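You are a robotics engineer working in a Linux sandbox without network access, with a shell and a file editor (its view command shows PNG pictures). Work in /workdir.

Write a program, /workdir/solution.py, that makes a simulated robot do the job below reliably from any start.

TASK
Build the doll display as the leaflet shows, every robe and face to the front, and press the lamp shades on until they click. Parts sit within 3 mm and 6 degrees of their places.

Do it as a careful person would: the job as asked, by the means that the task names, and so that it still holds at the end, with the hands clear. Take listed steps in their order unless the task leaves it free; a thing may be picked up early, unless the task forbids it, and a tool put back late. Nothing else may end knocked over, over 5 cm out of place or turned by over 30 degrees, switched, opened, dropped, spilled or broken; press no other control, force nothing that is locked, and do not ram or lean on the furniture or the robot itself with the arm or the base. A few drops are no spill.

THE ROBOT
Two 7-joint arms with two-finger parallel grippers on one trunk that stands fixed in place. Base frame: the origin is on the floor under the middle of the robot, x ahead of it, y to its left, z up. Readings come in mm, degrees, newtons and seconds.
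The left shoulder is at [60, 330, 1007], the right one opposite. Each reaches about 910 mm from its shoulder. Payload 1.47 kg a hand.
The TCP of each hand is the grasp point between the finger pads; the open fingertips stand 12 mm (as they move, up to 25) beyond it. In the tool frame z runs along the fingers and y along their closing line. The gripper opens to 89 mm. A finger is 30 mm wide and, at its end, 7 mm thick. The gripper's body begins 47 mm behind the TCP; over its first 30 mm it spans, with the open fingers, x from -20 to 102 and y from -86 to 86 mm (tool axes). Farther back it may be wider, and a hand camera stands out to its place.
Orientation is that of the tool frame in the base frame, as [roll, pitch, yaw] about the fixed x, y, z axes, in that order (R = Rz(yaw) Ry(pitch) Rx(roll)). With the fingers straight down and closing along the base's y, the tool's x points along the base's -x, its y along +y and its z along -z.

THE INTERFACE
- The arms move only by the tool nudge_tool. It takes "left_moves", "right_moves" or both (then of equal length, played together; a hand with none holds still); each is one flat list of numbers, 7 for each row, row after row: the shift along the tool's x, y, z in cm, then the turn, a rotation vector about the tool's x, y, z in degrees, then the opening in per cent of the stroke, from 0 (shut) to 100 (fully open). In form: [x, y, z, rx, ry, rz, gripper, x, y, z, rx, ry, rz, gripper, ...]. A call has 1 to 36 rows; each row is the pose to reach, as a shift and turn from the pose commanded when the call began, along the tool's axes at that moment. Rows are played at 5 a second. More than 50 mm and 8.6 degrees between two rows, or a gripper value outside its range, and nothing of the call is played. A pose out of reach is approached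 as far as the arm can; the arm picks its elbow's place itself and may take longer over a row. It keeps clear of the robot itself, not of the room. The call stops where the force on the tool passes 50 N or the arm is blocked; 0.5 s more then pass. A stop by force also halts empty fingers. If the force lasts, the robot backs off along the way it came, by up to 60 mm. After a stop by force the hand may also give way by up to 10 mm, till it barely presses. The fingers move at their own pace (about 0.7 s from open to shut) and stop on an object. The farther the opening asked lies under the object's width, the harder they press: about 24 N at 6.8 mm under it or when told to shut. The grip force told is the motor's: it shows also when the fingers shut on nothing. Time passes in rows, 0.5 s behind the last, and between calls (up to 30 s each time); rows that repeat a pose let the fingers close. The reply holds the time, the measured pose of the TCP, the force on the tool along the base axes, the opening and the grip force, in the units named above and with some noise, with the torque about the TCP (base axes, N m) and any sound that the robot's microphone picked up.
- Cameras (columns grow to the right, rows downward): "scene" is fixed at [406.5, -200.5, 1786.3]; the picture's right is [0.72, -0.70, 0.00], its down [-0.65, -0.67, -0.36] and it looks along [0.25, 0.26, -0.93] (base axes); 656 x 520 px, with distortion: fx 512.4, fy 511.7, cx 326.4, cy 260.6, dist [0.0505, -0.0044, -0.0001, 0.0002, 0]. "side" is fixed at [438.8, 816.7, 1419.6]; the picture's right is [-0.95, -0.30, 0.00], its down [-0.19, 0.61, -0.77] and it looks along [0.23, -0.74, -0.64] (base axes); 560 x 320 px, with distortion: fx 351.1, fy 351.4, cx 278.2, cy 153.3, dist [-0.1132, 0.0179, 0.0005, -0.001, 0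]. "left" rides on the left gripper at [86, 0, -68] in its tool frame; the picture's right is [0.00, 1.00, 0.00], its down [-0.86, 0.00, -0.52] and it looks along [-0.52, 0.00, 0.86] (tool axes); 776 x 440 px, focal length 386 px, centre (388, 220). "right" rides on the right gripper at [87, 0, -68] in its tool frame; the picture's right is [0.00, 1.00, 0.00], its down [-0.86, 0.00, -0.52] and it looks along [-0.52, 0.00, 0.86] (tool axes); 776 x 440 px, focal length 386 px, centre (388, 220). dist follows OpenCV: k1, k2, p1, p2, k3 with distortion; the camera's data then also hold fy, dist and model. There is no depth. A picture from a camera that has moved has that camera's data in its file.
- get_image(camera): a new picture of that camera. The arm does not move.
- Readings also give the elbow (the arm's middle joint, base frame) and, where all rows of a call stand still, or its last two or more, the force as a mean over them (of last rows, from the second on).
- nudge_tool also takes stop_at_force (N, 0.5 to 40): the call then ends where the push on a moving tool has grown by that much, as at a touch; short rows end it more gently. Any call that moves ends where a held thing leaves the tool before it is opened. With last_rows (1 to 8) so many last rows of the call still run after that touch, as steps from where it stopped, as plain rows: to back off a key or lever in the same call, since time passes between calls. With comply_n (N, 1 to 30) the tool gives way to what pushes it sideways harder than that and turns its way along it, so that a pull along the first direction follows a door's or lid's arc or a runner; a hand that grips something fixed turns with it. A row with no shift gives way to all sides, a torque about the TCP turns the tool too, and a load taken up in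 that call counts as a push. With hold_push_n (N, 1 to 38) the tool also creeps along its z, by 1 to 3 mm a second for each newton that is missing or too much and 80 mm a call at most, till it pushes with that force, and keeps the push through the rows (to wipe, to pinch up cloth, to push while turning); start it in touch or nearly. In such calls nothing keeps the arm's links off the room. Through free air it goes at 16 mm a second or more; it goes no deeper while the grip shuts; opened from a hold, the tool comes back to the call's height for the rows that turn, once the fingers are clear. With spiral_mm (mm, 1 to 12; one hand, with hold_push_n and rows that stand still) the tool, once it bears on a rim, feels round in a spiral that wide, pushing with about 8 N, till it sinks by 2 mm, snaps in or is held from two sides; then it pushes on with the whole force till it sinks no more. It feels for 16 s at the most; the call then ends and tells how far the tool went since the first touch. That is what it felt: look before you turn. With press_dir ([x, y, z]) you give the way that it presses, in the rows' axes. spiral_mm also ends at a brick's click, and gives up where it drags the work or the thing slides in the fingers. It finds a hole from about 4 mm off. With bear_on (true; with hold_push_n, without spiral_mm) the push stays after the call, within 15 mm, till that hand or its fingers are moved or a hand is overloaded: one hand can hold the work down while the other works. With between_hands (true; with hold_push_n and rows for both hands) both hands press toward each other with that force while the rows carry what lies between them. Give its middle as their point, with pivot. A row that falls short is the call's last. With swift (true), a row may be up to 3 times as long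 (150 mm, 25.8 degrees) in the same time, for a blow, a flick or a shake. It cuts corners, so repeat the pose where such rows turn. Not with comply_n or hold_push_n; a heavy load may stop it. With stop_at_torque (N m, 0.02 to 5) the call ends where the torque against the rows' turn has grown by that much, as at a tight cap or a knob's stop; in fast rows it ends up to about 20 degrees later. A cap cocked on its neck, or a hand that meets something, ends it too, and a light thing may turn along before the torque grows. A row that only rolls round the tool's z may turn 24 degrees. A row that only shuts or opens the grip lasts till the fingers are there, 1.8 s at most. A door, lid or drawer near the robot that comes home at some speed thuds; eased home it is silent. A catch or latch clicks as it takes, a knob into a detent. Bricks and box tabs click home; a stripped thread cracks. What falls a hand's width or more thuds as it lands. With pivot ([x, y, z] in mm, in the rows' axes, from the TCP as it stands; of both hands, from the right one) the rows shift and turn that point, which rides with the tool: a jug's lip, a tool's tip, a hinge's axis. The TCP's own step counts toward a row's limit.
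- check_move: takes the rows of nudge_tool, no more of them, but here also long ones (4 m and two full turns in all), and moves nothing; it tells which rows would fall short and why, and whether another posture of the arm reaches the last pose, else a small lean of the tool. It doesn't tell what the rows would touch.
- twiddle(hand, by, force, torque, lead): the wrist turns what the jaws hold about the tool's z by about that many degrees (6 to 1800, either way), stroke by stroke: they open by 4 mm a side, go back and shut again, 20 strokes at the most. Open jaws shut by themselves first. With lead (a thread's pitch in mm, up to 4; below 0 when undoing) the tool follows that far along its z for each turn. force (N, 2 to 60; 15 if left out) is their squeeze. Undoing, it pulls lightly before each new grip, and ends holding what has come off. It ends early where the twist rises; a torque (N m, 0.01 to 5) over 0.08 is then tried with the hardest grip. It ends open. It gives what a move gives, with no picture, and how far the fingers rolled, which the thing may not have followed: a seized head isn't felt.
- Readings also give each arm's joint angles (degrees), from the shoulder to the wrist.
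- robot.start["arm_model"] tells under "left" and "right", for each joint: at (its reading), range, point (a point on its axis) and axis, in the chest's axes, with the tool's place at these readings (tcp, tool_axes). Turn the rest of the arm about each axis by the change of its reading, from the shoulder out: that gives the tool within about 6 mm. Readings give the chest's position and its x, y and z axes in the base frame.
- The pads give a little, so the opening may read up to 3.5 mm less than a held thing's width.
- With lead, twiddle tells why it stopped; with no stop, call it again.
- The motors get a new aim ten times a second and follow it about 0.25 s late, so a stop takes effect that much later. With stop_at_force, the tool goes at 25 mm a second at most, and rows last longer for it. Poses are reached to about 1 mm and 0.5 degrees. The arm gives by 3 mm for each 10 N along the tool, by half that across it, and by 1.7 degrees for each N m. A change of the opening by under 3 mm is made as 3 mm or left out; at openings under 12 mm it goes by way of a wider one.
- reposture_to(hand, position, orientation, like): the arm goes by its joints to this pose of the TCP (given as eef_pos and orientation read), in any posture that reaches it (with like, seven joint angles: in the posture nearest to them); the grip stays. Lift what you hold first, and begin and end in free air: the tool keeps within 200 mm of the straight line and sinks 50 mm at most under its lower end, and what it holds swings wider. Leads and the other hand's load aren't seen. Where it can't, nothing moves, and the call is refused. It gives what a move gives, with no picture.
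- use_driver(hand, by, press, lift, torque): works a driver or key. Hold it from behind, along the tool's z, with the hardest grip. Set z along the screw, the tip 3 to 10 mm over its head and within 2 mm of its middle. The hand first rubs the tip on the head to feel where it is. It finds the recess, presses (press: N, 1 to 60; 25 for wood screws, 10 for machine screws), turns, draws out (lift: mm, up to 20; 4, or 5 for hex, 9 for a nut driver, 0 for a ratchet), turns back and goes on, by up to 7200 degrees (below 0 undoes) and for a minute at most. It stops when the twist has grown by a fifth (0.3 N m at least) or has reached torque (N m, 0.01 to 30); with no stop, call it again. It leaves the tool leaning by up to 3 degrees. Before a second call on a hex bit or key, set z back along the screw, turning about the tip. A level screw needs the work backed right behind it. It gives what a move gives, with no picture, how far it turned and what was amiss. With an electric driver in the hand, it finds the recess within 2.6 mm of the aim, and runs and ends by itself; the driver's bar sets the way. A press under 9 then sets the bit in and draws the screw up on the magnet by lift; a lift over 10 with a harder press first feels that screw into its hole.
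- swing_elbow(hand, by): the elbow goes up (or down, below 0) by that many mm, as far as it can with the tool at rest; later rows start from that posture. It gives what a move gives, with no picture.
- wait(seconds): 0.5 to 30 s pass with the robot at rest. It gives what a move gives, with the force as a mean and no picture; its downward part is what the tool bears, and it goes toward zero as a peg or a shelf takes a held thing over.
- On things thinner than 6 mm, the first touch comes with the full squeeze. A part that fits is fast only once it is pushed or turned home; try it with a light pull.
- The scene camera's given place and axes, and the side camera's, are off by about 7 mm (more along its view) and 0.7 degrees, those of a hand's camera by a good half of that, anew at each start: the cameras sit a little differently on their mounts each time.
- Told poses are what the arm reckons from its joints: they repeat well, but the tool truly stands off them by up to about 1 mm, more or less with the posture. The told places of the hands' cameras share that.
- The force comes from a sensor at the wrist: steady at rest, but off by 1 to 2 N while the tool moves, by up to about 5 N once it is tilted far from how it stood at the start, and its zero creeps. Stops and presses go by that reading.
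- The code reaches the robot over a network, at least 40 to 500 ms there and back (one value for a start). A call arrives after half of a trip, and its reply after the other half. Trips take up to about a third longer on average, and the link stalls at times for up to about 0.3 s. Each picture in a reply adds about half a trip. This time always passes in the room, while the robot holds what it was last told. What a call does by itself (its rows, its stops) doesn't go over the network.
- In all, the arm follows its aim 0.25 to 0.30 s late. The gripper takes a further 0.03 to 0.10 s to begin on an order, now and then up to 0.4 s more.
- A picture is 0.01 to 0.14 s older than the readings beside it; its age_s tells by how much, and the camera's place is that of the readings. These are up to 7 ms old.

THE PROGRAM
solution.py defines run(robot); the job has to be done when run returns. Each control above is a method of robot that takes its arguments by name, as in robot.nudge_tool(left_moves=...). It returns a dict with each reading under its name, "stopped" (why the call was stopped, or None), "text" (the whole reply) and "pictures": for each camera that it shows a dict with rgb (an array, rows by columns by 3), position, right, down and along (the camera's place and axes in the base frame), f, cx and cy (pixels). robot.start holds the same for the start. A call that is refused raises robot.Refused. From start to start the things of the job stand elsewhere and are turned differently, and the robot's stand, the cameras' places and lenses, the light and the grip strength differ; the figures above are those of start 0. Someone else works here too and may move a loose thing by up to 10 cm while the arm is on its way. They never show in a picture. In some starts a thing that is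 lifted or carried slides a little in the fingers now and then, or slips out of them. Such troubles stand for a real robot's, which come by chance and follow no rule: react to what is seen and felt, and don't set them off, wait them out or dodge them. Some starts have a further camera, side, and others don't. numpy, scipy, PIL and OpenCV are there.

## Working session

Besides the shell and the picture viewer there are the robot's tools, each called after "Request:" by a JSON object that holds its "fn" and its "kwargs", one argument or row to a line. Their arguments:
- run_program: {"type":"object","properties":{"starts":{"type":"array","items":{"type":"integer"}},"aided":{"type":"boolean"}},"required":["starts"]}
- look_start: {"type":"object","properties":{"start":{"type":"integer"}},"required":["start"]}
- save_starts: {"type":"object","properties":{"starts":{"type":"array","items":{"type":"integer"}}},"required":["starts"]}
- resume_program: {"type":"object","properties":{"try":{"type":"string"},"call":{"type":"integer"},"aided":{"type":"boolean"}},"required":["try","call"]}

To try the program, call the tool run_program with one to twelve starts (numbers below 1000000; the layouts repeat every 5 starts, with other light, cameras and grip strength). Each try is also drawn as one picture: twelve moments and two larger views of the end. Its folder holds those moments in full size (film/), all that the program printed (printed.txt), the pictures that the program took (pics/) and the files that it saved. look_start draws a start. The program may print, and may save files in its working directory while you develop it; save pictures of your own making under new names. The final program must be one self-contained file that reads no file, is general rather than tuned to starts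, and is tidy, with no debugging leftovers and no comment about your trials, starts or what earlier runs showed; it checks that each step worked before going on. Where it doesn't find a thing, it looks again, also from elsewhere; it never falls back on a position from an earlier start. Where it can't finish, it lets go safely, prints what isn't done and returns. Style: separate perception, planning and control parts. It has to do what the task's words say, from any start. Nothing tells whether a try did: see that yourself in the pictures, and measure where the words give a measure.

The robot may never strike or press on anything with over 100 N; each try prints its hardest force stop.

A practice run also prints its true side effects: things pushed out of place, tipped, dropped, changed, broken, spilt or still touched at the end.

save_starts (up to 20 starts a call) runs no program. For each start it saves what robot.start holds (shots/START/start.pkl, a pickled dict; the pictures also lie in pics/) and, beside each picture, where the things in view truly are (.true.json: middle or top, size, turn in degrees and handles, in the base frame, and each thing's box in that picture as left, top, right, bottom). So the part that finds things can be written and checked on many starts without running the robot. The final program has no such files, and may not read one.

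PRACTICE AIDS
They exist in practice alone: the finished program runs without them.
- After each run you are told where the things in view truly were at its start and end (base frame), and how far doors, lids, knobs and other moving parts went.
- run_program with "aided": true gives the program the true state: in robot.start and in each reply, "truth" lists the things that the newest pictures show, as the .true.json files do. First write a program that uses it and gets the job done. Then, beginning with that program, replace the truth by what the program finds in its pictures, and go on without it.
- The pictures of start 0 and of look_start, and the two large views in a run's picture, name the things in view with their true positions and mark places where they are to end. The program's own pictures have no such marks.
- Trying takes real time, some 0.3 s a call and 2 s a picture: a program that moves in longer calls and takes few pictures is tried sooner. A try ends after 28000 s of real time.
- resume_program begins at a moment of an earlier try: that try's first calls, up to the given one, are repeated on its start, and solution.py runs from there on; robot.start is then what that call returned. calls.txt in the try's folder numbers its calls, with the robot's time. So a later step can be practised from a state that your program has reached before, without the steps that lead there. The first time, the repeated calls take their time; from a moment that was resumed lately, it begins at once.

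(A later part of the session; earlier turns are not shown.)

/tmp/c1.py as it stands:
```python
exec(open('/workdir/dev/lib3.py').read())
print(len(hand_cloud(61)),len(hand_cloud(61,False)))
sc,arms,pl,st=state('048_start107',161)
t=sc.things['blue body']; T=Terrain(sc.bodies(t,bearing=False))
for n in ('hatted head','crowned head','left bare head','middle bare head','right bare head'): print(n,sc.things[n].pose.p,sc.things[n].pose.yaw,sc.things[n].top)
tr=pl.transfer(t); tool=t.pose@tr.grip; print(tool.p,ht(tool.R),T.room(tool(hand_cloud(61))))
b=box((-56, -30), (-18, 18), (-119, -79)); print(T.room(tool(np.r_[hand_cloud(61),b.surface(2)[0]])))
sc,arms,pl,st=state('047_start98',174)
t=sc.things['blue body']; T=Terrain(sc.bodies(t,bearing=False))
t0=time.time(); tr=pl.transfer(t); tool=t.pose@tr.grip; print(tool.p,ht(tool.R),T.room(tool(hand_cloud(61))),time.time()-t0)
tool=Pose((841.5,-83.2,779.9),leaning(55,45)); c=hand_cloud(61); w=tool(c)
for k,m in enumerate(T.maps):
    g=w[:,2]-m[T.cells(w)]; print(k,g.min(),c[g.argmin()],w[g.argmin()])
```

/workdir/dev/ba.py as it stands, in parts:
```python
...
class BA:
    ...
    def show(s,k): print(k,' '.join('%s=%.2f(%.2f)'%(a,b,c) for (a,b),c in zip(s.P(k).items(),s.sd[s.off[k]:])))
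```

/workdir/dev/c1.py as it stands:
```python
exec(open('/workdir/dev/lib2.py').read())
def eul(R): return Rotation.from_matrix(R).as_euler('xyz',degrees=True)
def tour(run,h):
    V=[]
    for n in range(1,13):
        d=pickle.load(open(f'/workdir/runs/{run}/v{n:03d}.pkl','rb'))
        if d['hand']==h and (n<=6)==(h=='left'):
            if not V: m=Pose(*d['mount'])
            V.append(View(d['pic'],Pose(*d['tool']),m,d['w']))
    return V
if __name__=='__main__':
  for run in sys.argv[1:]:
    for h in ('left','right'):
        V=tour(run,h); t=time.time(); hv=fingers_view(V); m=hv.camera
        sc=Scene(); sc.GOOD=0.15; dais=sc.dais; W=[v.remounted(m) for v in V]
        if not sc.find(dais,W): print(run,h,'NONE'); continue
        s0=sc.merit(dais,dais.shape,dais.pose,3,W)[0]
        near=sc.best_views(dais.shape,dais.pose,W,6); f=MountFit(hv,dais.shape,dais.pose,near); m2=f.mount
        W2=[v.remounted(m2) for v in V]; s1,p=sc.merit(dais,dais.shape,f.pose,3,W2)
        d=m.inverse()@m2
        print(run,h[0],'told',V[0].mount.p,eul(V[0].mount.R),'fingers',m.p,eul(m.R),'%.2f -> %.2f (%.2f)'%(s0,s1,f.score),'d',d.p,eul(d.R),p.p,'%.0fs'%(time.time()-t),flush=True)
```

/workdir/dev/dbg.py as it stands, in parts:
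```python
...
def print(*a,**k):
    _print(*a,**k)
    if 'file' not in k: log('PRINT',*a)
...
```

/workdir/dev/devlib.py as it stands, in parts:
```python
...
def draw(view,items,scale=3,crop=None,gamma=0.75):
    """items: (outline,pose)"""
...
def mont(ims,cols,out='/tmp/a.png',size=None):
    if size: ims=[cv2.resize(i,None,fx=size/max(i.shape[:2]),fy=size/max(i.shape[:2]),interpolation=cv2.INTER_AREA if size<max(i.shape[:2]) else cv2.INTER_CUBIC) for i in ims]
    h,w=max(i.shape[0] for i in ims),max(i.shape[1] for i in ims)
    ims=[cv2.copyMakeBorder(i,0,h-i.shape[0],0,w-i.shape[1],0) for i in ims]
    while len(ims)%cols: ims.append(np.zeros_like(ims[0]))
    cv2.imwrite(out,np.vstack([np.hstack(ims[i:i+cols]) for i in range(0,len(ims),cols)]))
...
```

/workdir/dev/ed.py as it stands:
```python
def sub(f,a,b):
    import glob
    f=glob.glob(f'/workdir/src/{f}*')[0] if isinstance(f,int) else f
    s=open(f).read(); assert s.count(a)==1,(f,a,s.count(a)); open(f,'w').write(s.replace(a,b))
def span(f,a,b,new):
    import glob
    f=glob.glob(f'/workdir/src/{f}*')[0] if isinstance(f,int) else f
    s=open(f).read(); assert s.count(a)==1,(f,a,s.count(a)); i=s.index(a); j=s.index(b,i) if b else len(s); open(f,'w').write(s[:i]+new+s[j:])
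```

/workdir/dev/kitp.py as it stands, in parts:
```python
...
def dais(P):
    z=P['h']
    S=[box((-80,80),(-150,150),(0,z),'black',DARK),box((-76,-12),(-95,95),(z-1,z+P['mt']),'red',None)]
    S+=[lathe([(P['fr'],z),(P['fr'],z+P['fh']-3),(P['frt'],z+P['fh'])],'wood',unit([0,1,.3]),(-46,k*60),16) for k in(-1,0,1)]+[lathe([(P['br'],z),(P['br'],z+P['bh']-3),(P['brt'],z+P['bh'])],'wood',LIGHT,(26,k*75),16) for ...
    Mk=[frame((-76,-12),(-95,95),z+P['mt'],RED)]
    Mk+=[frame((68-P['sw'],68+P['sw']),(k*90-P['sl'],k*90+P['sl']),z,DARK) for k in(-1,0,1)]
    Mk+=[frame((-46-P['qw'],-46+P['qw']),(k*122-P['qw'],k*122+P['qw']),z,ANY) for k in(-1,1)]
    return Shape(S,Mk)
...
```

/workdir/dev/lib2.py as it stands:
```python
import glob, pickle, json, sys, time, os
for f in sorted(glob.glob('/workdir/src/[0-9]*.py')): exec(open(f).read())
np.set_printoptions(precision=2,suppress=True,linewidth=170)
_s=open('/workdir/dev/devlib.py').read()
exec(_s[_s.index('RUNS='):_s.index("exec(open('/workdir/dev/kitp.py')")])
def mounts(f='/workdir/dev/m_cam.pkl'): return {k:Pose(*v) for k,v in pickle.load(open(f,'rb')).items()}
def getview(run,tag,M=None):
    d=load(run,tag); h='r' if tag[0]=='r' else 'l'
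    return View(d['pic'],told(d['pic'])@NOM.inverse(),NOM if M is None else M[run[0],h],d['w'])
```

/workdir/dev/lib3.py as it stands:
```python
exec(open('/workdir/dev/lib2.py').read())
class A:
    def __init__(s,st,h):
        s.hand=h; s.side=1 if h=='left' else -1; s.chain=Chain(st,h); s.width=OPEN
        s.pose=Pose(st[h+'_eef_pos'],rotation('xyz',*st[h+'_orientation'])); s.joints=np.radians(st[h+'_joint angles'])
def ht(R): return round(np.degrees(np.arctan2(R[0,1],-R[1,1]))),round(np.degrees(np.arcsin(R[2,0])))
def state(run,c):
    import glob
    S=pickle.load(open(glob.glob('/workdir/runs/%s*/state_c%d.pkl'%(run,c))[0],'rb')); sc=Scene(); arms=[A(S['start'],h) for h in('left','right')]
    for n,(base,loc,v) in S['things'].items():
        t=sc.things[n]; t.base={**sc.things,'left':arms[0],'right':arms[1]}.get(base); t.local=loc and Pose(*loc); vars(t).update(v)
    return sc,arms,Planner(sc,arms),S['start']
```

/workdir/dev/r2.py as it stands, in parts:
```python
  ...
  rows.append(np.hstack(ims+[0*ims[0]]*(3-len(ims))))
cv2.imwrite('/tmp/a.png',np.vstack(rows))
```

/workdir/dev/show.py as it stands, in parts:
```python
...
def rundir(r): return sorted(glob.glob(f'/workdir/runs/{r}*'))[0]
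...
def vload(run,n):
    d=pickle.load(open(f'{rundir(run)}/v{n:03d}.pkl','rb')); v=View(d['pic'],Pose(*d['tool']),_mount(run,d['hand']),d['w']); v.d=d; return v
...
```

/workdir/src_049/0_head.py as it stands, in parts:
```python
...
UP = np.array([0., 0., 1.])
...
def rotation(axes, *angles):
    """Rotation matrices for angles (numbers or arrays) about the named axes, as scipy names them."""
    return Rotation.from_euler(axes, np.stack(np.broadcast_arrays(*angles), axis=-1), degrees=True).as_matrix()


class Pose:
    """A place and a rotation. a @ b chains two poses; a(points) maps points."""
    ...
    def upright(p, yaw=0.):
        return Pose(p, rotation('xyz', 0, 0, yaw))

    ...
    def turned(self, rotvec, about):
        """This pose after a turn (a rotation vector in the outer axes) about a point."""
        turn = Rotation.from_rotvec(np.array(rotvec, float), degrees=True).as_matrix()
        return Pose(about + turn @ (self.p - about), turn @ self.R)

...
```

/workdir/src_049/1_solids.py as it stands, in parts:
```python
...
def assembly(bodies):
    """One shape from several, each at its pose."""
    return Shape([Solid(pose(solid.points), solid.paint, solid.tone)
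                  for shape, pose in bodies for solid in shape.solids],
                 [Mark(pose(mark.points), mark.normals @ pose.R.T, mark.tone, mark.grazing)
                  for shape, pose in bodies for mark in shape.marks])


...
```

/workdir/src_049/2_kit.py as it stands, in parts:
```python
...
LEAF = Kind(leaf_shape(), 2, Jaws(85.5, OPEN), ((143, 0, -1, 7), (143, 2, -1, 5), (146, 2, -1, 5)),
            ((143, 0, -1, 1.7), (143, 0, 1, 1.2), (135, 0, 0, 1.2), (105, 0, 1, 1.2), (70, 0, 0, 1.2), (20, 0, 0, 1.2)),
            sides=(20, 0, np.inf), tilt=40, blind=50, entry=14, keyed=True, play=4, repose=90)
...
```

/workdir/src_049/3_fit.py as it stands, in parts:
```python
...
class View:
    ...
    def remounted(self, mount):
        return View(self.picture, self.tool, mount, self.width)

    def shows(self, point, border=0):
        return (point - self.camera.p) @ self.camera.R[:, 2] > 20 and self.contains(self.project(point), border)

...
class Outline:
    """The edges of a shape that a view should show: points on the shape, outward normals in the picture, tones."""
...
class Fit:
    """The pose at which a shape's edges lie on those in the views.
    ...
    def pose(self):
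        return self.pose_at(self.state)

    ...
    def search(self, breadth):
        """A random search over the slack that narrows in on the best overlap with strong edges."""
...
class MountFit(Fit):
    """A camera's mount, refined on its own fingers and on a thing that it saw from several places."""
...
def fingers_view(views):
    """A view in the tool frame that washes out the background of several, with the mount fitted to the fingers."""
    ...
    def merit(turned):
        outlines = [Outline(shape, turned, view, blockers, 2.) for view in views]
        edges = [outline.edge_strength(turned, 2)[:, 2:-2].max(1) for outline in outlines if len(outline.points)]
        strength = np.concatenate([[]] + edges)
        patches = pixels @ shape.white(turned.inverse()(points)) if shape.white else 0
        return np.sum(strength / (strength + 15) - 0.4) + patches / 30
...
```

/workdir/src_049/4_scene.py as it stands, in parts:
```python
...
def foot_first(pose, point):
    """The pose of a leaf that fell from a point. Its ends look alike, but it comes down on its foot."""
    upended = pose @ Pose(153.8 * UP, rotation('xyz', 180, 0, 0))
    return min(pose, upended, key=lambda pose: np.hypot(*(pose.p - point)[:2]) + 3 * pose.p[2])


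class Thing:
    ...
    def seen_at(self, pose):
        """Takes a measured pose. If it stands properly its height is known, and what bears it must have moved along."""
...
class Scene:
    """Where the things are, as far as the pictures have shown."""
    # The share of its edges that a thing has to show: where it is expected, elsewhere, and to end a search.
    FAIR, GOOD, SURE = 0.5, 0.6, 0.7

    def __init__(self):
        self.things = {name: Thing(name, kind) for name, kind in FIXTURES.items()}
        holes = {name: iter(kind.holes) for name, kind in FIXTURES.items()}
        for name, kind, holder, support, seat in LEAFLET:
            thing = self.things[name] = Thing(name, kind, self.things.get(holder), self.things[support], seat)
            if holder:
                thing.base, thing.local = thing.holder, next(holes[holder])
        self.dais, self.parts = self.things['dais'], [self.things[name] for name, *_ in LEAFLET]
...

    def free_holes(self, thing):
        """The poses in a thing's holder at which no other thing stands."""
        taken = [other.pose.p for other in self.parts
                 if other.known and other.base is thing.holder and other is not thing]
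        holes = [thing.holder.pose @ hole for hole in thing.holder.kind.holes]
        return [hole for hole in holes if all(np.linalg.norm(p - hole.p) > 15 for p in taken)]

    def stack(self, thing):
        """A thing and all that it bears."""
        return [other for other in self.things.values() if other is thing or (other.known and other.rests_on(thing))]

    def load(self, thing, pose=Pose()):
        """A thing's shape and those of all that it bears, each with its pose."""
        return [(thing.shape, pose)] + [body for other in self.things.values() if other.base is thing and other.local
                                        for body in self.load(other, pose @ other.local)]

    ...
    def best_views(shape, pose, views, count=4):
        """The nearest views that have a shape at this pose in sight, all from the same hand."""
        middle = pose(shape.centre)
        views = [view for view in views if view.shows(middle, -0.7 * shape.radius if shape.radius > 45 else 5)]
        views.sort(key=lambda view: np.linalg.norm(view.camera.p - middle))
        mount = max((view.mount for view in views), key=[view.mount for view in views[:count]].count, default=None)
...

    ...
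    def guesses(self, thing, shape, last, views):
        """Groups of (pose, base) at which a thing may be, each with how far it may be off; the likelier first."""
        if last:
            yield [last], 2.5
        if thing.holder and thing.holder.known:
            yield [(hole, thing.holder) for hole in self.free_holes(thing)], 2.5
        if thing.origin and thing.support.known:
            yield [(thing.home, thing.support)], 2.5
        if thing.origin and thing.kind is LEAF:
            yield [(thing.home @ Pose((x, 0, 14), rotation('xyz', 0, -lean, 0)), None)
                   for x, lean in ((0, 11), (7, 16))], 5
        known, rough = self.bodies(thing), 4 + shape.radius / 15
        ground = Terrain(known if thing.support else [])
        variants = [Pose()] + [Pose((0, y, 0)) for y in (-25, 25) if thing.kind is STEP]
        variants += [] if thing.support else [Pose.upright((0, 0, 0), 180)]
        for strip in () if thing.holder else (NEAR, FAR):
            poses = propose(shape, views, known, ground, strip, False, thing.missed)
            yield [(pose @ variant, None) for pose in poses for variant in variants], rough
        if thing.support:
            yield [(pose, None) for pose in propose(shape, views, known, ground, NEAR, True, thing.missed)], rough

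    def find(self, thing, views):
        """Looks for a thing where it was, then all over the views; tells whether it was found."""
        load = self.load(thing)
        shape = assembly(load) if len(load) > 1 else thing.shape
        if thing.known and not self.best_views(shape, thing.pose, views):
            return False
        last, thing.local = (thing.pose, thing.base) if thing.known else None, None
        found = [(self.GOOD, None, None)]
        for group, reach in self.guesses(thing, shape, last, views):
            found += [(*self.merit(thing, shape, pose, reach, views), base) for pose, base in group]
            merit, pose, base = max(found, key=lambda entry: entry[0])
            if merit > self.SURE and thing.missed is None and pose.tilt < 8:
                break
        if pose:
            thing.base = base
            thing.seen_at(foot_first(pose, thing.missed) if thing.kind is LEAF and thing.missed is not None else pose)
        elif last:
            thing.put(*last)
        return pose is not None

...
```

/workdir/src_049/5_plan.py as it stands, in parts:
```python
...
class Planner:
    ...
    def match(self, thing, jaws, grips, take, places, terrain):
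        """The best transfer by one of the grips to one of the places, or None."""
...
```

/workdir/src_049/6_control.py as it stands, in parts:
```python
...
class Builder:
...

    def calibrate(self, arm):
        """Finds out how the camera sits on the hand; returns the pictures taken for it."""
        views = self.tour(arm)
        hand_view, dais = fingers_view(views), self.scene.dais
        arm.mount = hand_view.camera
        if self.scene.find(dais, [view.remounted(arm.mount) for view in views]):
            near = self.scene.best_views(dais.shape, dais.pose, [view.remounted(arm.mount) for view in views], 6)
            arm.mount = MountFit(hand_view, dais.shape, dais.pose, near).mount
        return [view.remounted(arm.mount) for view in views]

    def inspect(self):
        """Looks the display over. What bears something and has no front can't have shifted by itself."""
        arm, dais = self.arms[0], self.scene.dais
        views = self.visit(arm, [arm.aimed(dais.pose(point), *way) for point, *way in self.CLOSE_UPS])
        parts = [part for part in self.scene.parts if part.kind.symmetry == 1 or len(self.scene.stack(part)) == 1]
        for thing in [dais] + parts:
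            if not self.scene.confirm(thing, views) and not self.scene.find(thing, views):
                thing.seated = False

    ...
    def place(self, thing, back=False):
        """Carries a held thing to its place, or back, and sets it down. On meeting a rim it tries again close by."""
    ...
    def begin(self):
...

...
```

```bash
cd /workdir && cat > dev/c2.py <<'E'
_src=open('/workdir/dev/c1.py').read(); exec(_src[:_src.index("if __name__")])
run=sys.argv[1]; ims=[]
for h in ('left','right'):
    V=tour(run,h); hv=fingers_view(V); m=hv.camera
    f=Fit(hv.riders[0][0],Pose(),[hv],[.3]*3+[.1]*3,pivot=hv.camera.p); print(h,'finger score',f.score,f.count,f.samples)
    im=draw(hv,[(Outline(hv.riders[0][0],Pose(),hv),Pose())],2,None); ims.append(im[im.shape[0]//2:])
    sc=Scene(); sc.GOOD=0.15; dais=sc.dais; W=[v.remounted(m) for v in V]; sc.find(dais,W); pose=dais.pose
    for k in range(5):
        near=sc.best_views(dais.shape,pose,W,6); f=MountFit(hv,dais.shape,pose,near); m=f.mount; pose=f.pose
        hv=hv.remounted(m); W=[v.remounted(m) for v in V]
        print(h,k,len(near),m.p,eul(m.R),'%.2f'%f.score,pose.p,'%.2f'%sc.merit(dais,dais.shape,pose,3,W)[0])
cv2.imwrite('/tmp/a.png',np.vstack(ims))
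E
export OMP_NUM_THREADS=1; python3 dev/c2.py 049_start113
```

```text
left finger score 1.0 209 209
left 0 6 [ 83.78   1.3  -60.7 ] [-31.1   -0.12  90.35] 0.86 [727.28  61.98 738.01] 0.82
left 1 6 [ 83.79   1.29 -60.68] [-31.11  -0.12  90.35] 0.86 [727.22  62.01 738.  ] 0.82
left 2 6 [ 83.8    1.27 -60.67] [-31.12  -0.11  90.34] 0.86 [727.16  62.04 738.03] 0.82
left 3 6 [ 83.81   1.26 -60.66] [-31.13  -0.11  90.34] 0.86 [727.12  62.05 738.04] 0.82
left 4 6 [ 83.82   1.25 -60.65] [-31.13  -0.1   90.33] 0.86 [727.07  62.05 738.07] 0.82
right finger score 1.0 205 205
right 0 6 [ 82.67   4.05 -69.48] [-31.22  -0.32  90.17] 0.95 [725.38  58.28 738.74] 0.91
right 1 6 [ 82.68   4.05 -69.47] [-31.22  -0.32  90.17] 0.94 [725.35  58.28 738.75] 0.91
right 2 6 [ 82.68   4.05 -69.47] [-31.22  -0.32  90.17] 0.95 [725.35  58.28 738.76] 0.91
right 3 6 [ 82.68   4.05 -69.47] [-31.22  -0.32  90.17] 0.95 [725.34  58.28 738.76] 0.91
right 4 6 [ 82.68   4.05 -69.47] [-31.22  -0.32  90.17] 0.95 [725.34  58.27 738.76] 0.91
```

View /tmp/a.png

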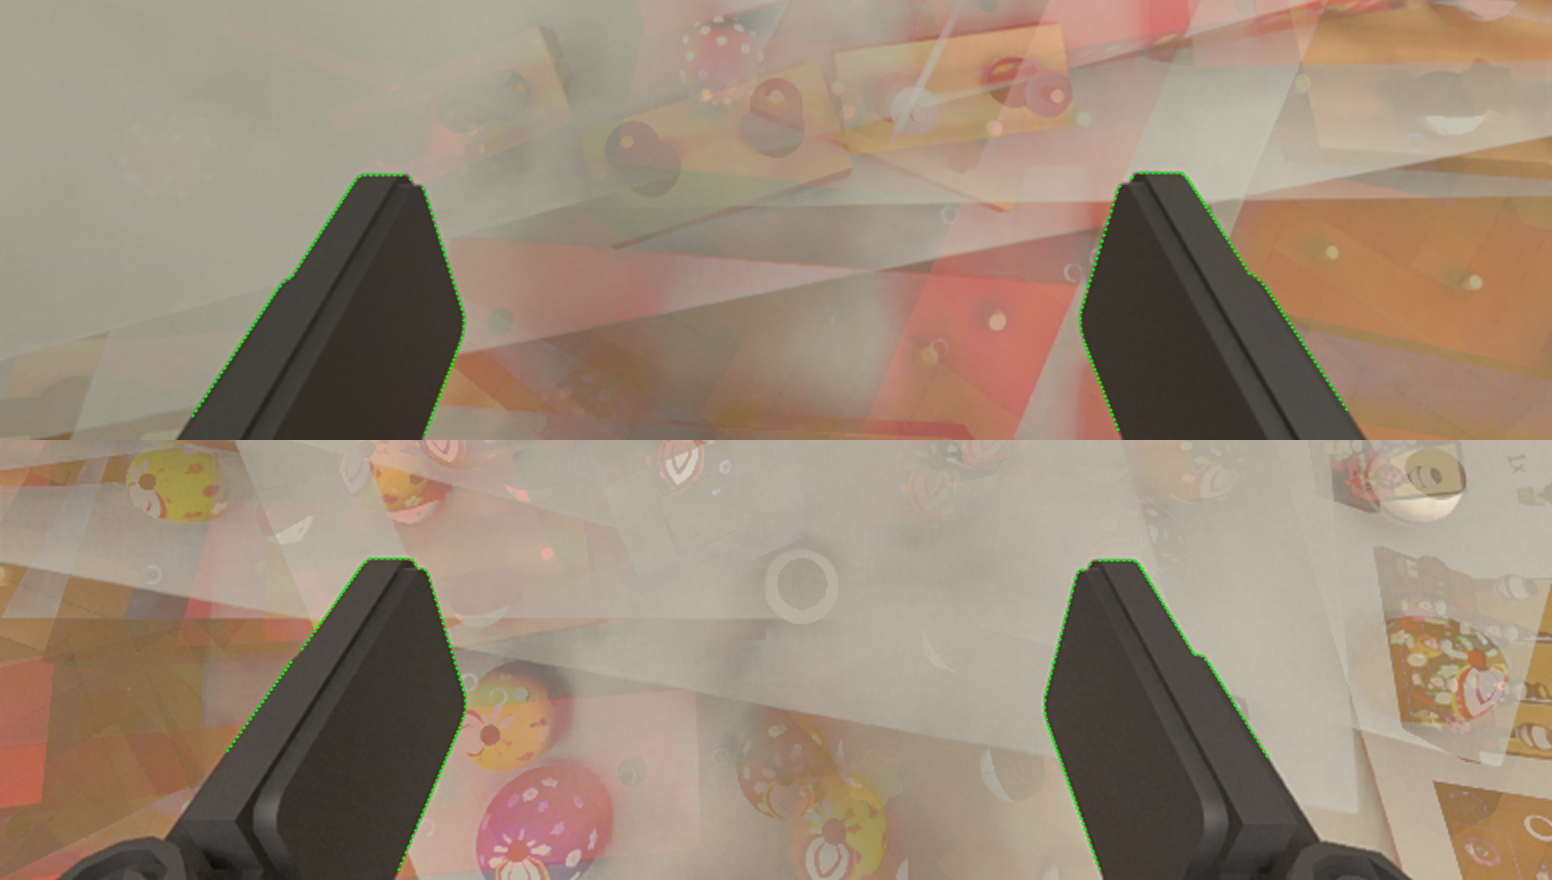

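```bash
cd /workdir && export OMP_NUM_THREADS=1; R=$(ls -d runs/0{28,29,32,36,37,38,40,41,42,45,47,48,49}*/v012.pkl | sed 's/runs.//; s/.v012.pkl//'); A=$(echo "$R" | awk 'NR%2'); B=$(echo "$R" | awk 'NR%2==0'); (timeout 560 python3 dev/c1.py $A > /tmp/c1a.txt 2>&1 &  timeout 560 python3 dev/c1.py $B > /tmp/c1b.txt 2>&1; wait); cat /tmp/c1a.txt /tmp/c1b.txt > /tmp/c1.txt; python3 - <<'E'
import re,numpy as np
rows={}
for l in open('/tmp/c1.txt'):
    m=re.match(r'(\S+) (\w) .* (\d\.\d\d) -> (\d\.\d\d) \((\d\.\d\d)\) d .*\[([^\[]*)\] \d+s',l)
    if not m: print(l[:100]); continue
    rows[m[1],m[2]]=(float(m[3]),float(m[4]),float(m[5]),np.array(m[6].split(),float))
S=np.array([v[:3] for v in rows.values()]); print(len(S)); print(np.percentile(S,[0,2,5,10,25,50,90],axis=0))
for k,v in sorted(rows.items(),key=lambda kv:kv[1][0])[:8]: print(k,v)
D=[(np.round(rows[r,'l'][3]-rows[r,'r'][3],1),r) for r,h in rows if h=='l' and (r,'r') in rows]
print(np.std([d for d,_ in D],axis=0),np.mean([d for d,_ in D],axis=0))
for d in sorted(D,key=lambda d:-np.linalg.norm(d[0]))[:8]: print(d)
E
```

```text
170
[[0.58   0.8    0.81  ]
 [0.78   0.89   0.9238]
 [0.83   0.9    0.93  ]
 [0.859  0.91   0.94  ]
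 [0.89   0.92   0.95  ]
 [0.91   0.93   0.96  ]
 [0.94   0.96   0.97  ]]
('049_start113', 'l') (0.58, 0.82, 0.86, array([727.17,  62.21, 738.64]))
('040_start72', 'l') (0.61, 0.8, 0.81, array([733.73,  66.45, 737.94]))
('047_start97', 'l') (0.65, 0.91, 0.94, array([732.81,  64.85, 738.29]))
('036_start48', 'l') (0.78, 0.92, 0.95, array([725.1 ,  58.96, 739.24]))
('028_start29', 'r') (0.78, 0.96, 0.98, array([732.91,  62.17, 739.65]))
('038_start61', 'l') (0.79, 0.94, 0.96, array([729.51,  48.98, 739.41]))
('032_start38', 'l') (0.8, 0.87, 0.88, array([727.57,  57.95, 740.11]))
('042_start78', 'r') (0.82, 0.93, 0.96, array([724.61,  58.91, 739.55]))
[0.74992595 1.03701995 0.70436504] [ 0.12588235  0.18117647 -0.26588235]
(array([ 1.8,  4. , -0.1]), '049_start113')
(array([ 2.5, -0.2,  2.3]), '032_start36')
(array([-0.6,  2.8,  0. ]), '029_start30')
(array([-1.6,  1.6, -1.5]), '037_start56')
(array([0.8, 2.5, 0.1]), '032_start42')
(array([-0.3, -2.6, -0.1]), '048_start106')
(array([ 2. , -1.6,  0.3]), '040_start70')
(array([1.8, 1.5, 0.7]), '038_start61')
```

```bash
cd /workdir && cat > dev/c3.py <<'E'
_src=open('/workdir/dev/c1.py').read(); exec(_src[:_src.index("if __name__")])
for run in sys.argv[1:]:
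    h='left'
    V=tour(run,h); hv=fingers_view(V); m0=hv.camera
    sc=Scene(); sc.GOOD=0.15; dais=sc.dais; W=[v.remounted(m0) for v in V]; sc.find(dais,W); pose=dais.pose
    for a,b in [(0,0),(.7,0),(-.7,0),(0,.7),(0,-.7),(.7,.7),(.7,-.7),(-.7,.7),(-.7,-.7),(0,1.4),(0,-1.4),(-1.4,0)]:
        t=time.time()
        m=m0.turned(m0.R@np.array([a,b,0]),np.zeros(3)); W=[v.remounted(m) for v in V]
        s,p=sc.merit(dais,dais.shape,pose,8,W)
        near=sc.best_views(dais.shape,p,W,6); f=MountFit(hv.remounted(m),dais.shape,p,near); m=f.mount
        print(run,a,b,'%.2f'%s,len(near),m.p,eul(m.R),'%.2f'%f.score,f.pose.p,'%.1fs'%(time.time()-t))
E
export OMP_NUM_THREADS=1; python3 dev/c3.py 049_start113 040_start72 032_start38; grep -h "040_start72 r\|032_start38 r" /tmp/c1.txt | cut -c1-220
```

```text
049_start113 0 0 0.58 6 [ 83.78   1.31 -60.71] [-31.09  -0.12  90.35] 0.86 [727.29  61.97 738.  ] 0.4s
049_start113 0.7 0 0.55 6 [ 83.75   1.35 -60.75] [-31.06  -0.13  90.37] 0.86 [727.43  61.87 738.  ] 0.4s
049_start113 -0.7 0 0.75 6 [ 83.8    1.28 -60.68] [-31.11  -0.11  90.34] 0.86 [727.19  62.   738.05] 0.4s
049_start113 0 0.7 0.50 6 [ 83.79   1.28 -60.69] [-31.1   -0.11  90.35] 0.86 [727.22  61.95 738.05] 0.4s
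049_start113 0 -0.7 0.79 6 [ 83.76   1.34 -60.72] [-31.08  -0.13  90.37] 0.86 [727.37  61.97 737.99] 0.4s
049_start113 0.7 0.7 0.40 6 [ 83.77   1.31 -60.72] [-31.08  -0.12  90.36] 0.86 [727.34  61.92 738.  ] 0.4s
049_start113 0.7 -0.7 0.63 6 [ 83.74   1.36 -60.76] [-31.06  -0.13  90.37] 0.86 [727.44  61.89 738.03] 0.4s
049_start113 -0.7 0.7 0.54 6 [ 83.81   1.24 -60.65] [-31.13  -0.1   90.33] 0.86 [727.09  62.   738.08] 0.4s
049_start113 -0.7 -0.7 0.72 6 [ 83.8    1.31 -60.68] [-31.11  -0.12  90.35] 0.86 [727.23  62.06 737.98] 0.4s
049_start113 0 1.4 0.42 6 [ 83.8    1.26 -60.68] [-31.11  -0.1   90.34] 0.86 [727.16  61.96 738.07] 0.4s
049_start113 0 -1.4 0.54 6 [ 83.75   1.37 -60.74] [-31.07  -0.14  90.38] 0.86 [727.45  61.97 737.95] 0.4s
049_start113 -1.4 0 0.65 6 [ 83.82   1.25 -60.64] [-31.13  -0.1   90.33] 0.86 [727.08  62.06 738.05] 0.4s
040_start72 0 0 0.61 6 [ 86.48   4.05 -61.82] [-31.15  -0.11  89.87] 0.80 [734.02  65.87 736.33] 0.5s
040_start72 0.7 0 0.59 6 [ 86.01   3.75 -62.5 ] [-30.67  -0.16  89.68] 0.80 [737.29  66.74 738.9 ] 0.4s
040_start72 -0.7 0 0.80 6 [ 86.49   4.04 -61.8 ] [-31.16  -0.11  89.87] 0.81 [733.98  65.84 736.3 ] 0.4s
040_start72 0 0.7 0.55 6 [ 86.49   4.03 -61.81] [-31.16  -0.1   89.86] 0.80 [733.97  65.84 736.33] 0.4s
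040_start72 0 -0.7 0.80 6 [ 86.47   4.07 -61.82] [-31.15  -0.12  89.87] 0.80 [734.06  65.93 736.32] 0.4s
040_start72 0.7 0.7 0.57 6 [ 86.04   3.71 -62.85] [-30.67  -0.33  89.58] 0.81 [737.99  67.3  738.91] 0.4s
040_start72 0.7 -0.7 0.50 6 [ 86.16   4.35 -62.22] [-30.85  -0.24  89.94] 0.81 [734.86  67.67 738.46] 0.4s
040_start72 -0.7 0.7 0.58 6 [ 86.5    4.02 -61.79] [-31.17  -0.1   89.86] 0.80 [733.9   65.82 736.35] 0.4s
040_start72 -0.7 -0.7 0.76 6 [ 86.49   4.05 -61.79] [-31.16  -0.11  89.86] 0.81 [733.99  65.91 736.3 ] 0.4s
040_start72 0 1.4 0.51 6 [ 86.1    3.65 -62.4 ] [-30.75  -0.15  89.64] 0.81 [737.3   66.18 738.28] 0.4s
040_start72 0 -1.4 0.61 6 [ 86.31   4.28 -62.01] [-30.99  -0.23  89.91] 0.82 [734.65  66.87 737.27] 0.4s
040_start72 -1.4 0 0.66 6 [ 86.5    4.02 -61.77] [-31.18  -0.1   89.86] 0.80 [733.89  65.87 736.35] 0.4s
032_start38 0 0 0.80 6 [ 83.48  -2.28 -64.43] [-31.16  -0.33  89.71] 0.89 [727.48  58.48 741.03] 0.4s
032_start38 0.7 0 0.55 6 [ 83.48  -2.28 -64.44] [-31.15  -0.33  89.72] 0.89 [727.49  58.46 741.04] 0.4s
032_start38 -0.7 0 0.79 6 [ 83.48  -2.28 -64.43] [-31.16  -0.33  89.71] 0.88 [727.47  58.46 741.03] 0.4s
032_start38 0 0.7 0.57 6 [ 83.49  -2.31 -64.42] [-31.17  -0.32  89.71] 0.89 [727.38  58.45 741.09] 0.4s
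032_start38 0 -0.7 0.74 6 [ 83.48  -2.28 -64.43] [-31.16  -0.34  89.72] 0.89 [727.49  58.51 741.  ] 0.4s
032_start38 0.7 0.7 0.53 6 [ 83.48  -2.28 -64.44] [-31.15  -0.33  89.72] 0.89 [727.48  58.45 741.05] 0.4s
032_start38 0.7 -0.7 0.66 6 [ 83.48  -2.26 -64.44] [-31.15  -0.34  89.72] 0.88 [727.53  58.49 740.99] 0.4s
032_start38 -0.7 0.7 0.66 6 [ 83.5   -2.32 -64.4 ] [-31.18  -0.32  89.7 ] 0.89 [727.33  58.48 741.1 ] 0.5s
032_start38 -0.7 -0.7 0.52 6 [ 83.49  -2.29 -64.42] [-31.17  -0.33  89.71] 0.88 [727.44  58.5  741.02] 0.5s
032_start38 0 1.4 0.41 6 [ 83.49  -2.31 -64.42] [-31.17  -0.32  89.71] 0.89 [727.38  58.45 741.09] 0.5s
032_start38 0 -1.4 0.44 6 [ 83.48  -2.27 -64.43] [-31.16  -0.34  89.72] 0.89 [727.51  58.52 740.98] 0.4s
032_start38 -1.4 0 0.49 6 [ 83.5   -2.31 -64.41] [-31.17  -0.32  89.71] 0.88 [727.38  58.49 741.05] 0.4s
032_start38 r told [ 86.1   0.5 -67.2] [-31.26  -0.03  90.01] fingers [ 85.52   1.98 -64.5 ] [-31.08   0.09  90.01] 0.90 -> 0.91 (0.95) d [-0.49 -0.36  0.13] [-0.22  0.22 -0.04] [725.67  59.   739.75] 3s
040_start72 r told [ 86.68   0.87 -67.45] [-31.2    0.    90.08] fingers [ 83.72   0.17 -69.47] [-30.72   0.1   90.28] 0.93 -> 0.93 (0.96) d [-0.09 -0.31  0.1 ] [-0.18  0.05  0.01] [734.26  65.5  739.38] 3s
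```

```bash
cd /workdir && cat dev/ed.py && cat > /tmp/e.py <<'E'
exec(open('/workdir/dev/ed.py').read())
sub(4,'''    """The pose of a leaf that fell from a point. Its ends look alike, but it comes down on its foot."""
    upended = pose @ Pose(153.8 * UP, rotation('xyz', 180, 0, 0))
    return min(pose, upended, key=lambda pose: np.hypot(*(pose.p - point)[:2]) + 3 * pose.p[2])
''','''    """A leaf's ends look alike; its foot is the lower one, or the one nearer to the point from which it fell."""
    ends = pose, pose @ Pose(153.8 * UP, rotation('xyz', 180, 0, 0))
    return min(ends, key=lambda end: 3 * end.p[2] + (0 if point is None else np.hypot(*(end.p - point)[:2])))
''')
sub(4,'''    # The share of its edges that a thing has to show: where it is expected, elsewhere, and to end a search.
    FAIR, GOOD, SURE = 0.5, 0.6, 0.7
''','''    # The share of its edges that a thing has to show: to a camera whose mount is known but roughly, where it is
    # expected, elsewhere, and to end a search.
    ROUGH, FAIR, GOOD, SURE = 0.35, 0.5, 0.6, 0.7
''')
sub(4,'''    def free_holes(self, thing):
        """The poses in a thing's holder at which no other thing stands."""
        taken = [other.pose.p for other in self.parts
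                 if other.known and other.base is thing.holder and other is not thing]
        holes = [thing.holder.pose @ hole for hole in thing.holder.kind.holes]
        return [hole for hole in holes if all(np.linalg.norm(p - hole.p) > 15 for p in taken)]
''','''    def free_holes(self, thing):
        """The poses in a thing's holder at which no other thing stands."""
        taken = [other.pose.p for other in self.parts
                 if other.known and other.base is thing.holder and other is not thing]
        holes = [thing.holder.pose @ hole for hole in thing.holder.kind.holes]
        return [hole for hole in holes if all(np.linalg.norm(p - hole.p) > 15 for p in taken)]

    def seats(self, thing):
        """Each (pose, base) at which a thing may stick: in its holder or, once it has been lifted, in its place."""
        holes = self.free_holes(thing) if thing.holder and thing.holder.known else []
        placed = thing.origin and thing.support.known
        return [(hole, thing.holder) for hole in holes] + ([(thing.home, thing.support)] if placed else [])
''')
sub(4,'''        if thing.holder and thing.holder.known:
            yield [(hole, thing.holder) for hole in self.free_holes(thing)], 2.5
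        if thing.origin and thing.support.known:
            yield [(thing.home, thing.support)], 2.5
''','''        yield self.seats(thing), 2.5
''')
sub(4,'def find(self, thing, views):','def find(self, thing, views, least=GOOD):')
sub(4,'found = [(self.GOOD, None, None)]','found = [(least, None, None)]')
sub(4,'''            thing.base = base
            thing.seen_at(foot_first(pose, thing.missed) if thing.kind is LEAF and thing.missed is not None else pose)
''','''            pose = foot_first(pose, thing.missed) if thing.kind is LEAF else pose
            bearers = [bearer for seat, bearer in self.seats(thing) if np.linalg.norm(seat.p - pose.p) < 8]
            thing.base = bearers[0] if bearers and pose.tilt < 8 else base
            thing.seen_at(pose)
''')
span(6,'    def calibrate(self, arm):','    def inspect(self):','''    def calibrate(self, arm):
        """Finds out how the camera sits on the hand, by the fingers and the dais; returns the pictures taken for it."""
        dais = self.scene.dais
        for _ in self.SHIFTS:
            views = self.tour(arm)
            hand_view = fingers_view(views)
            arm.mount, views = hand_view.camera, [view.remounted(hand_view.camera) for view in views]
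            if self.scene.find(dais, views, Scene.ROUGH):
                fit = MountFit(hand_view, dais.shape, dais.pose, self.scene.best_views(dais.shape, dais.pose, views, 6))
                if fit.score > Scene.SURE:
                    arm.mount = fit.mount
                    break
            self.searches += 1
        return [view.remounted(arm.mount) for view in views]

''')
E
python3 /tmp/e.py; sed -i 's/^_wrap(Scene,.find.,lambda r,s,t,v:/_wrap(Scene,"find",lambda r,s,t,v,*a:/' dev/dbg.py; grep -n "Scene,\"find" dev/dbg.py | cut -c1-80; grep -n "def calibrate" -A18 src/6_control.py; awk 'length>120' src/*.py; cat dev/u8.py
```

```text
def sub(f,a,b):
    import glob
    f=glob.glob(f'/workdir/src/{f}*')[0] if isinstance(f,int) else f
    s=open(f).read(); assert s.count(a)==1,(f,a,s.count(a)); open(f,'w').write(s.replace(a,b))
def span(f,a,b,new):
    import glob
    f=glob.glob(f'/workdir/src/{f}*')[0] if isinstance(f,int) else f
    s=open(f).read(); assert s.count(a)==1,(f,a,s.count(a)); i=s.index(a); j=s.index(b,i) if b else len(s); open(f,'w').write(s[:i]+new+s[j:])
68:_wrap(Scene,"find",lambda r,s,t,v,*a:log('  find',t.name,r,*((t.pose.p,eul(t.
185:    def calibrate(self, arm):
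186-        """Finds out how the camera sits on the hand, by the fingers and the dais; returns the pictures taken for it."""
187-        dais = self.scene.dais
188-        for _ in self.SHIFTS:
189-            views = self.tour(arm)
190-            hand_view = fingers_view(views)
191-            arm.mount, views = hand_view.camera, [view.remounted(hand_view.camera) for view in views]
192-            if self.scene.find(dais, views, Scene.ROUGH):
193-                fit = MountFit(hand_view, dais.shape, dais.pose, self.scene.best_views(dais.shape, dais.pose, views, 6))
194-                if fit.score > Scene.SURE:
195-                    arm.mount = fit.mount
196-                    break
197-            self.searches += 1
198-        return [view.remounted(arm.mount) for view in views]
199-
200-    def inspect(self):
201-        """Looks the display over. What bears something and has no front can't have shifted by itself."""
202-        arm, dais = self.arms[0], self.scene.dais
203-        views = self.visit(arm, [arm.aimed(dais.pose(point), *way) for point, *way in self.CLOSE_UPS])
# first survey of stored runs, offline, against what the run found
import sys; ARGS=sys.argv[1:]
exec(open('/workdir/dev/show.py').read().split("if __name__")[0]); exec(open('/workdir/dev/lib3.py').read().split('\n',1)[1])
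import re
for run in ARGS:
    L=open(rundir(run)+'/log.txt').read().split('\n'); k=[i for i,l in enumerate(L) if '===== step 1' in l][0]
    c=int(re.search(r' c(\d+)\]',L[k]).group(1)); n=sum(' look ' in l for l in L[:k])
    ref=state(run,c)[0]; sc=Scene(); V=[vload(run,i) for i in range(1,n+1)]; t0=time.time(); om=sc.merit; far=[]
    def merit(t,*a):
        r=om(t,*a)
        if r[1].p[0]>860: far.append((round(r[0],2),t.name))
        return r
    sc.merit=merit; sc.update(V)
    bad=[(m,t.pose.p.round() if t.known else None) for m,t in sc.things.items() if not t.known or np.linalg.norm(t.pose.p-ref.things[m].pose.p)>3 and 'shade' not in m]
    print(run,n,bad,len(far),sorted(far)[-2:],'%ds'%(time.time()-t0),flush=True)
```

```bash
cd /workdir && cat > dev/c4.py <<'E'
# replay: calibration + first survey; inspection
import sys; ARGS=sys.argv[1:]
exec(open('/workdir/dev/show.py').read().split("if __name__")[0]); exec(open('/workdir/dev/lib3.py').read().split('\n',1)[1])
_src=open('/workdir/dev/c1.py').read(); exec(_src[_src.index('def eul'):_src.index("if __name__")])
run=ARGS[0]
class B(Builder):
    def __init__(s): s.scene=Scene(); s.searches=0
    def tour(s,arm): return tour(run,arm.hand)
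    def circle(s,p): print('circle',p); return []
    def visit(s,arm,st): return s.V
class Ar:
    def __init__(s,h): s.hand=h
    def aimed(s,*a): pass
b=B(); b.arms=[Ar('left'),Ar('right')]
if len(ARGS)==1:
    b.begin()
    for a in b.arms: print(a.mount.p,eul(a.mount.R))
else:
    b.scene=state(run,int(ARGS[1]))[0]
    S=pickle.load(open(rundir(run)+'/state_c%s.pkl'%ARGS[1],'rb'))
    for n,(base,p,R) in S['origins'].items(): b.scene.things[n].origin=b.scene.things.get(base),Pose(p,R)
    b.V=[vload(run,int(n)) for n in ARGS[2].split(',')]; b.inspect()
for n,t in b.scene.things.items(): print(n,*((t.pose.p.round(1),eul(t.pose.R).round(),getattr(t.base,'name',None),t.seated,t.done) if t.known else ['?']))
E
export OMP_NUM_THREADS=1; python3 dev/c4.py 049_start113 > /tmp/o1.txt 2>&1 & python3 dev/c4.py 049_start113 894 198,199,200,201 > /tmp/o2.txt 2>&1; wait; cat /tmp/o1.txt; echo; cat /tmp/o2.txt
```

```text
[ 83.78   1.3  -60.7 ] [-31.1   -0.12  90.35]
[ 82.67   4.05 -69.48] [-31.22  -0.32  90.17]
dais [727.1  62.1 740. ] [ 0.  0. -2.] None True False
rack [744.7 325.8 740. ] [  0.   0. -12.] None True False
head block [ 724.5 -210.   740. ] [0. 0. 0.] None True False
stem block [549.9 314.7 740. ] [   0.    0. -173.] None True False
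step [591.  76. 740.] [0. 0. 0.] None True False
blue body [ 836.1 -155.6  740. ] [  0.   0. -13.] None True False
purple body [ 594.3 -248.3  740. ] [ 0.  0. -2.] None True False
hatted head [ 698.5 -238.   748.4] [ 0.  0. -6.] head block True False
crowned head [ 698.4 -182.   748.4] [0. 0. 9.] head block True False
right stem [546.5 342.5 749. ] [   0.    0. -173.] stem block True False
left stem [553.4 287.  749. ] [   0.    0. -173.] stem block True False
left shade [ 679.5 -381.1  740. ] [ 0.  0. 62.] None True False
right shade [ 794.2 -382.9  740. ] [ 0.  0. 58.] None True False
right leaf [735.4 282.  746. ] [ 0. -3. 78.] rack True False
left leaf [754.  369.8 746. ] [ 0.  1. 78.] rack True False
middle leaf [744.7 325.8 746. ] [ 0.  1. 78.] rack True False
pink body [ 832.8 -251.2  740. ] [ 0.  0. 19.] None True False
yellow body [ 564.  -107.6  740. ] [  0.   0. -21.] None True False
green body [ 602.  -359.4  740. ] [ 0.  0. -1.] None True False
left bare head [ 750.4 -154.   748.4] [ 0.  0. 18.] head block True False
middle bare head [ 750.5 -210.   748.4] [0. 0. 2.] head block True False
right bare head [ 750.5 -266.   748.4] [  0.   0. -16.] head block True False
green tree [709.7 489.  740. ] [ 0.  0. -3.] None True False
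pink tree [565.7 425.5 740. ] [ 0.  0. 21.] None True False

dais [726.9  62.1 740. ] [ 0.  0. -2.] None True False
rack [743.3 318.4 740. ] [  0.   0. -12.] None True False
head block [ 724.9 -210.2  740. ] [0. 0. 0.] None True False
stem block [552.1 312.8 740. ] [0. 0. 7.] None True False
step [752.9  61.3 760. ] [ 0.  0. -2.] dais True True
blue body [754.2 103.3 800. ] [ 0.  0. -3.] step False False
purple body [751.5  19.3 800. ] [ 0.  0. -2.] step True True
hatted head [754.2 103.3 831. ] [ 0.  0. -2.] blue body False False
crowned head [751.5  19.3 831. ] [ 0.  0. -2.] purple body False False
right stem [749.3 -48.7 787. ] [ 0.  0. -2.] step True True
left stem [756.5 171.2 787. ] [ 0.  0. -2.] step True True
left shade [756.5 171.2 850. ] [ 0.  0. -4.] left stem True True
right shade [749.3 -48.7 850. ] [ 0.  0. -4.] right stem True True
right leaf [791.9 -30.1 746. ] [-0.  1. -2.] dais True True
left leaf [797.8 149.9 746. ] [ 0. -0. -2.] dais True True
middle leaf [794.9  59.9 746. ] [ 0. -1. -2.] dais True True
pink body [682.9 123.6 760. ] [ 0.  0. -2.] dais True True
yellow body [680.9  63.6 760. ] [ 0.  0. -2.] dais False False
green body [679.    3.7 760. ] [ 0.  0. -2.] dais False False
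left bare head [682.9 123.6 784. ] [ 0.  0. -4.] pink body True True
middle bare head [680.9  63.6 784. ] [ 0.  0. -2.] yellow body False False
right bare head [679.    3.7 784. ] [ 0.  0. -2.] green body False False
green tree [684.9 185.6 754. ] [ 0.  0. -1.] dais True True
pink tree [676.9 -58.3 754. ] [ 0.  0. -4.] dais True True
```

```bash
cd /workdir && cat > dev/c5.py <<'E'
_src=open('/workdir/dev/c1.py').read(); exec(_src[:_src.index("if __name__")])
run=sys.argv[1]; V=tour(run,'left'); m=Pose([83.78,1.3,-60.7],rotation('xyz',-31.1,-0.12,90.35)); W=[v.remounted(m) for v in V]
sc=Scene(); rack=sc.things['rack']; shape=assembly(sc.load(rack))
for y in (316,320,326):
    print(y,*(lambda r:(r[0],r[1].p,r[1].yaw))(sc.merit(rack,shape,Pose.upright((744.5,y,740),-12),2.5,W)))
for i,v in enumerate(W):
    for name,p in (('rack',Pose.upright((744.5,318,740),-12)),('stem block',Pose.upright((551.5,312,740),7)),('dais',Pose.upright((726,59,740),-2))):
        t=sc.things[name]
        if not v.shows(p.p,10): continue
        f=Fit(t.shape,p,[v],[4,4,.01,.01,.01,1],[(rack.shape,Pose.upright((744.5,318,740),-12))] if name!='rack' else [],p.R,(0,0,0)); print(i+1,name,'%.2f'%f.score,f.count,f.pose.p,round(f.pose.yaw,1))
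p=Pose.upright((744.7,325.8,740),-12)
mont([draw(v,[(Outline(shape,p,v),p)],3,15) for v in W if v.shows(p.p,-30)],3,size=500)
E
export OMP_NUM_THREADS=1; python3 dev/c5.py 049_start113
```

```text
316 0.6898669396110543 [743.09 320.83 738.66] -11.968513391439165
320 0.6893551688843398 [743.1  320.83 738.66] -11.970277352367187
326 0.6883316274309109 [743.1  320.83 738.66] -11.969942428666677
1 rack 0.55 213 [742.89 319.01 740.  ] -12.3
1 stem block 0.90 213 [550.27 314.67 740.  ] 7.0
1 dais 0.93 152 [725.84  61.37 740.  ] -2.1
2 rack 0.52 211 [743.53 321.05 740.  ] -11.9
2 dais 0.88 158 [727.4   62.89 740.  ] -1.7
3 rack 0.59 200 [742.7  324.05 740.  ] -12.1
3 stem block 0.96 254 [550.22 318.62 740.  ] 7.2
3 dais 0.60 170 [726.27  69.36 740.  ] -1.9
4 rack 0.48 199 [741.08 318.66 740.  ] -12.4
4 stem block 0.87 179 [548.55 314.95 740.  ] 7.1
4 dais 0.84 133 [724.16  61.97 740.  ] -2.1
5 dais 0.92 327 [726.64  60.64 740.  ] -2.1
6 rack 0.50 205 [742.19 320.07 740.  ] -12.0
6 stem block 0.96 86 [549.25 315.   740.  ] 7.5
6 dais 0.90 301 [726.77  63.29 740.  ] -1.7
```

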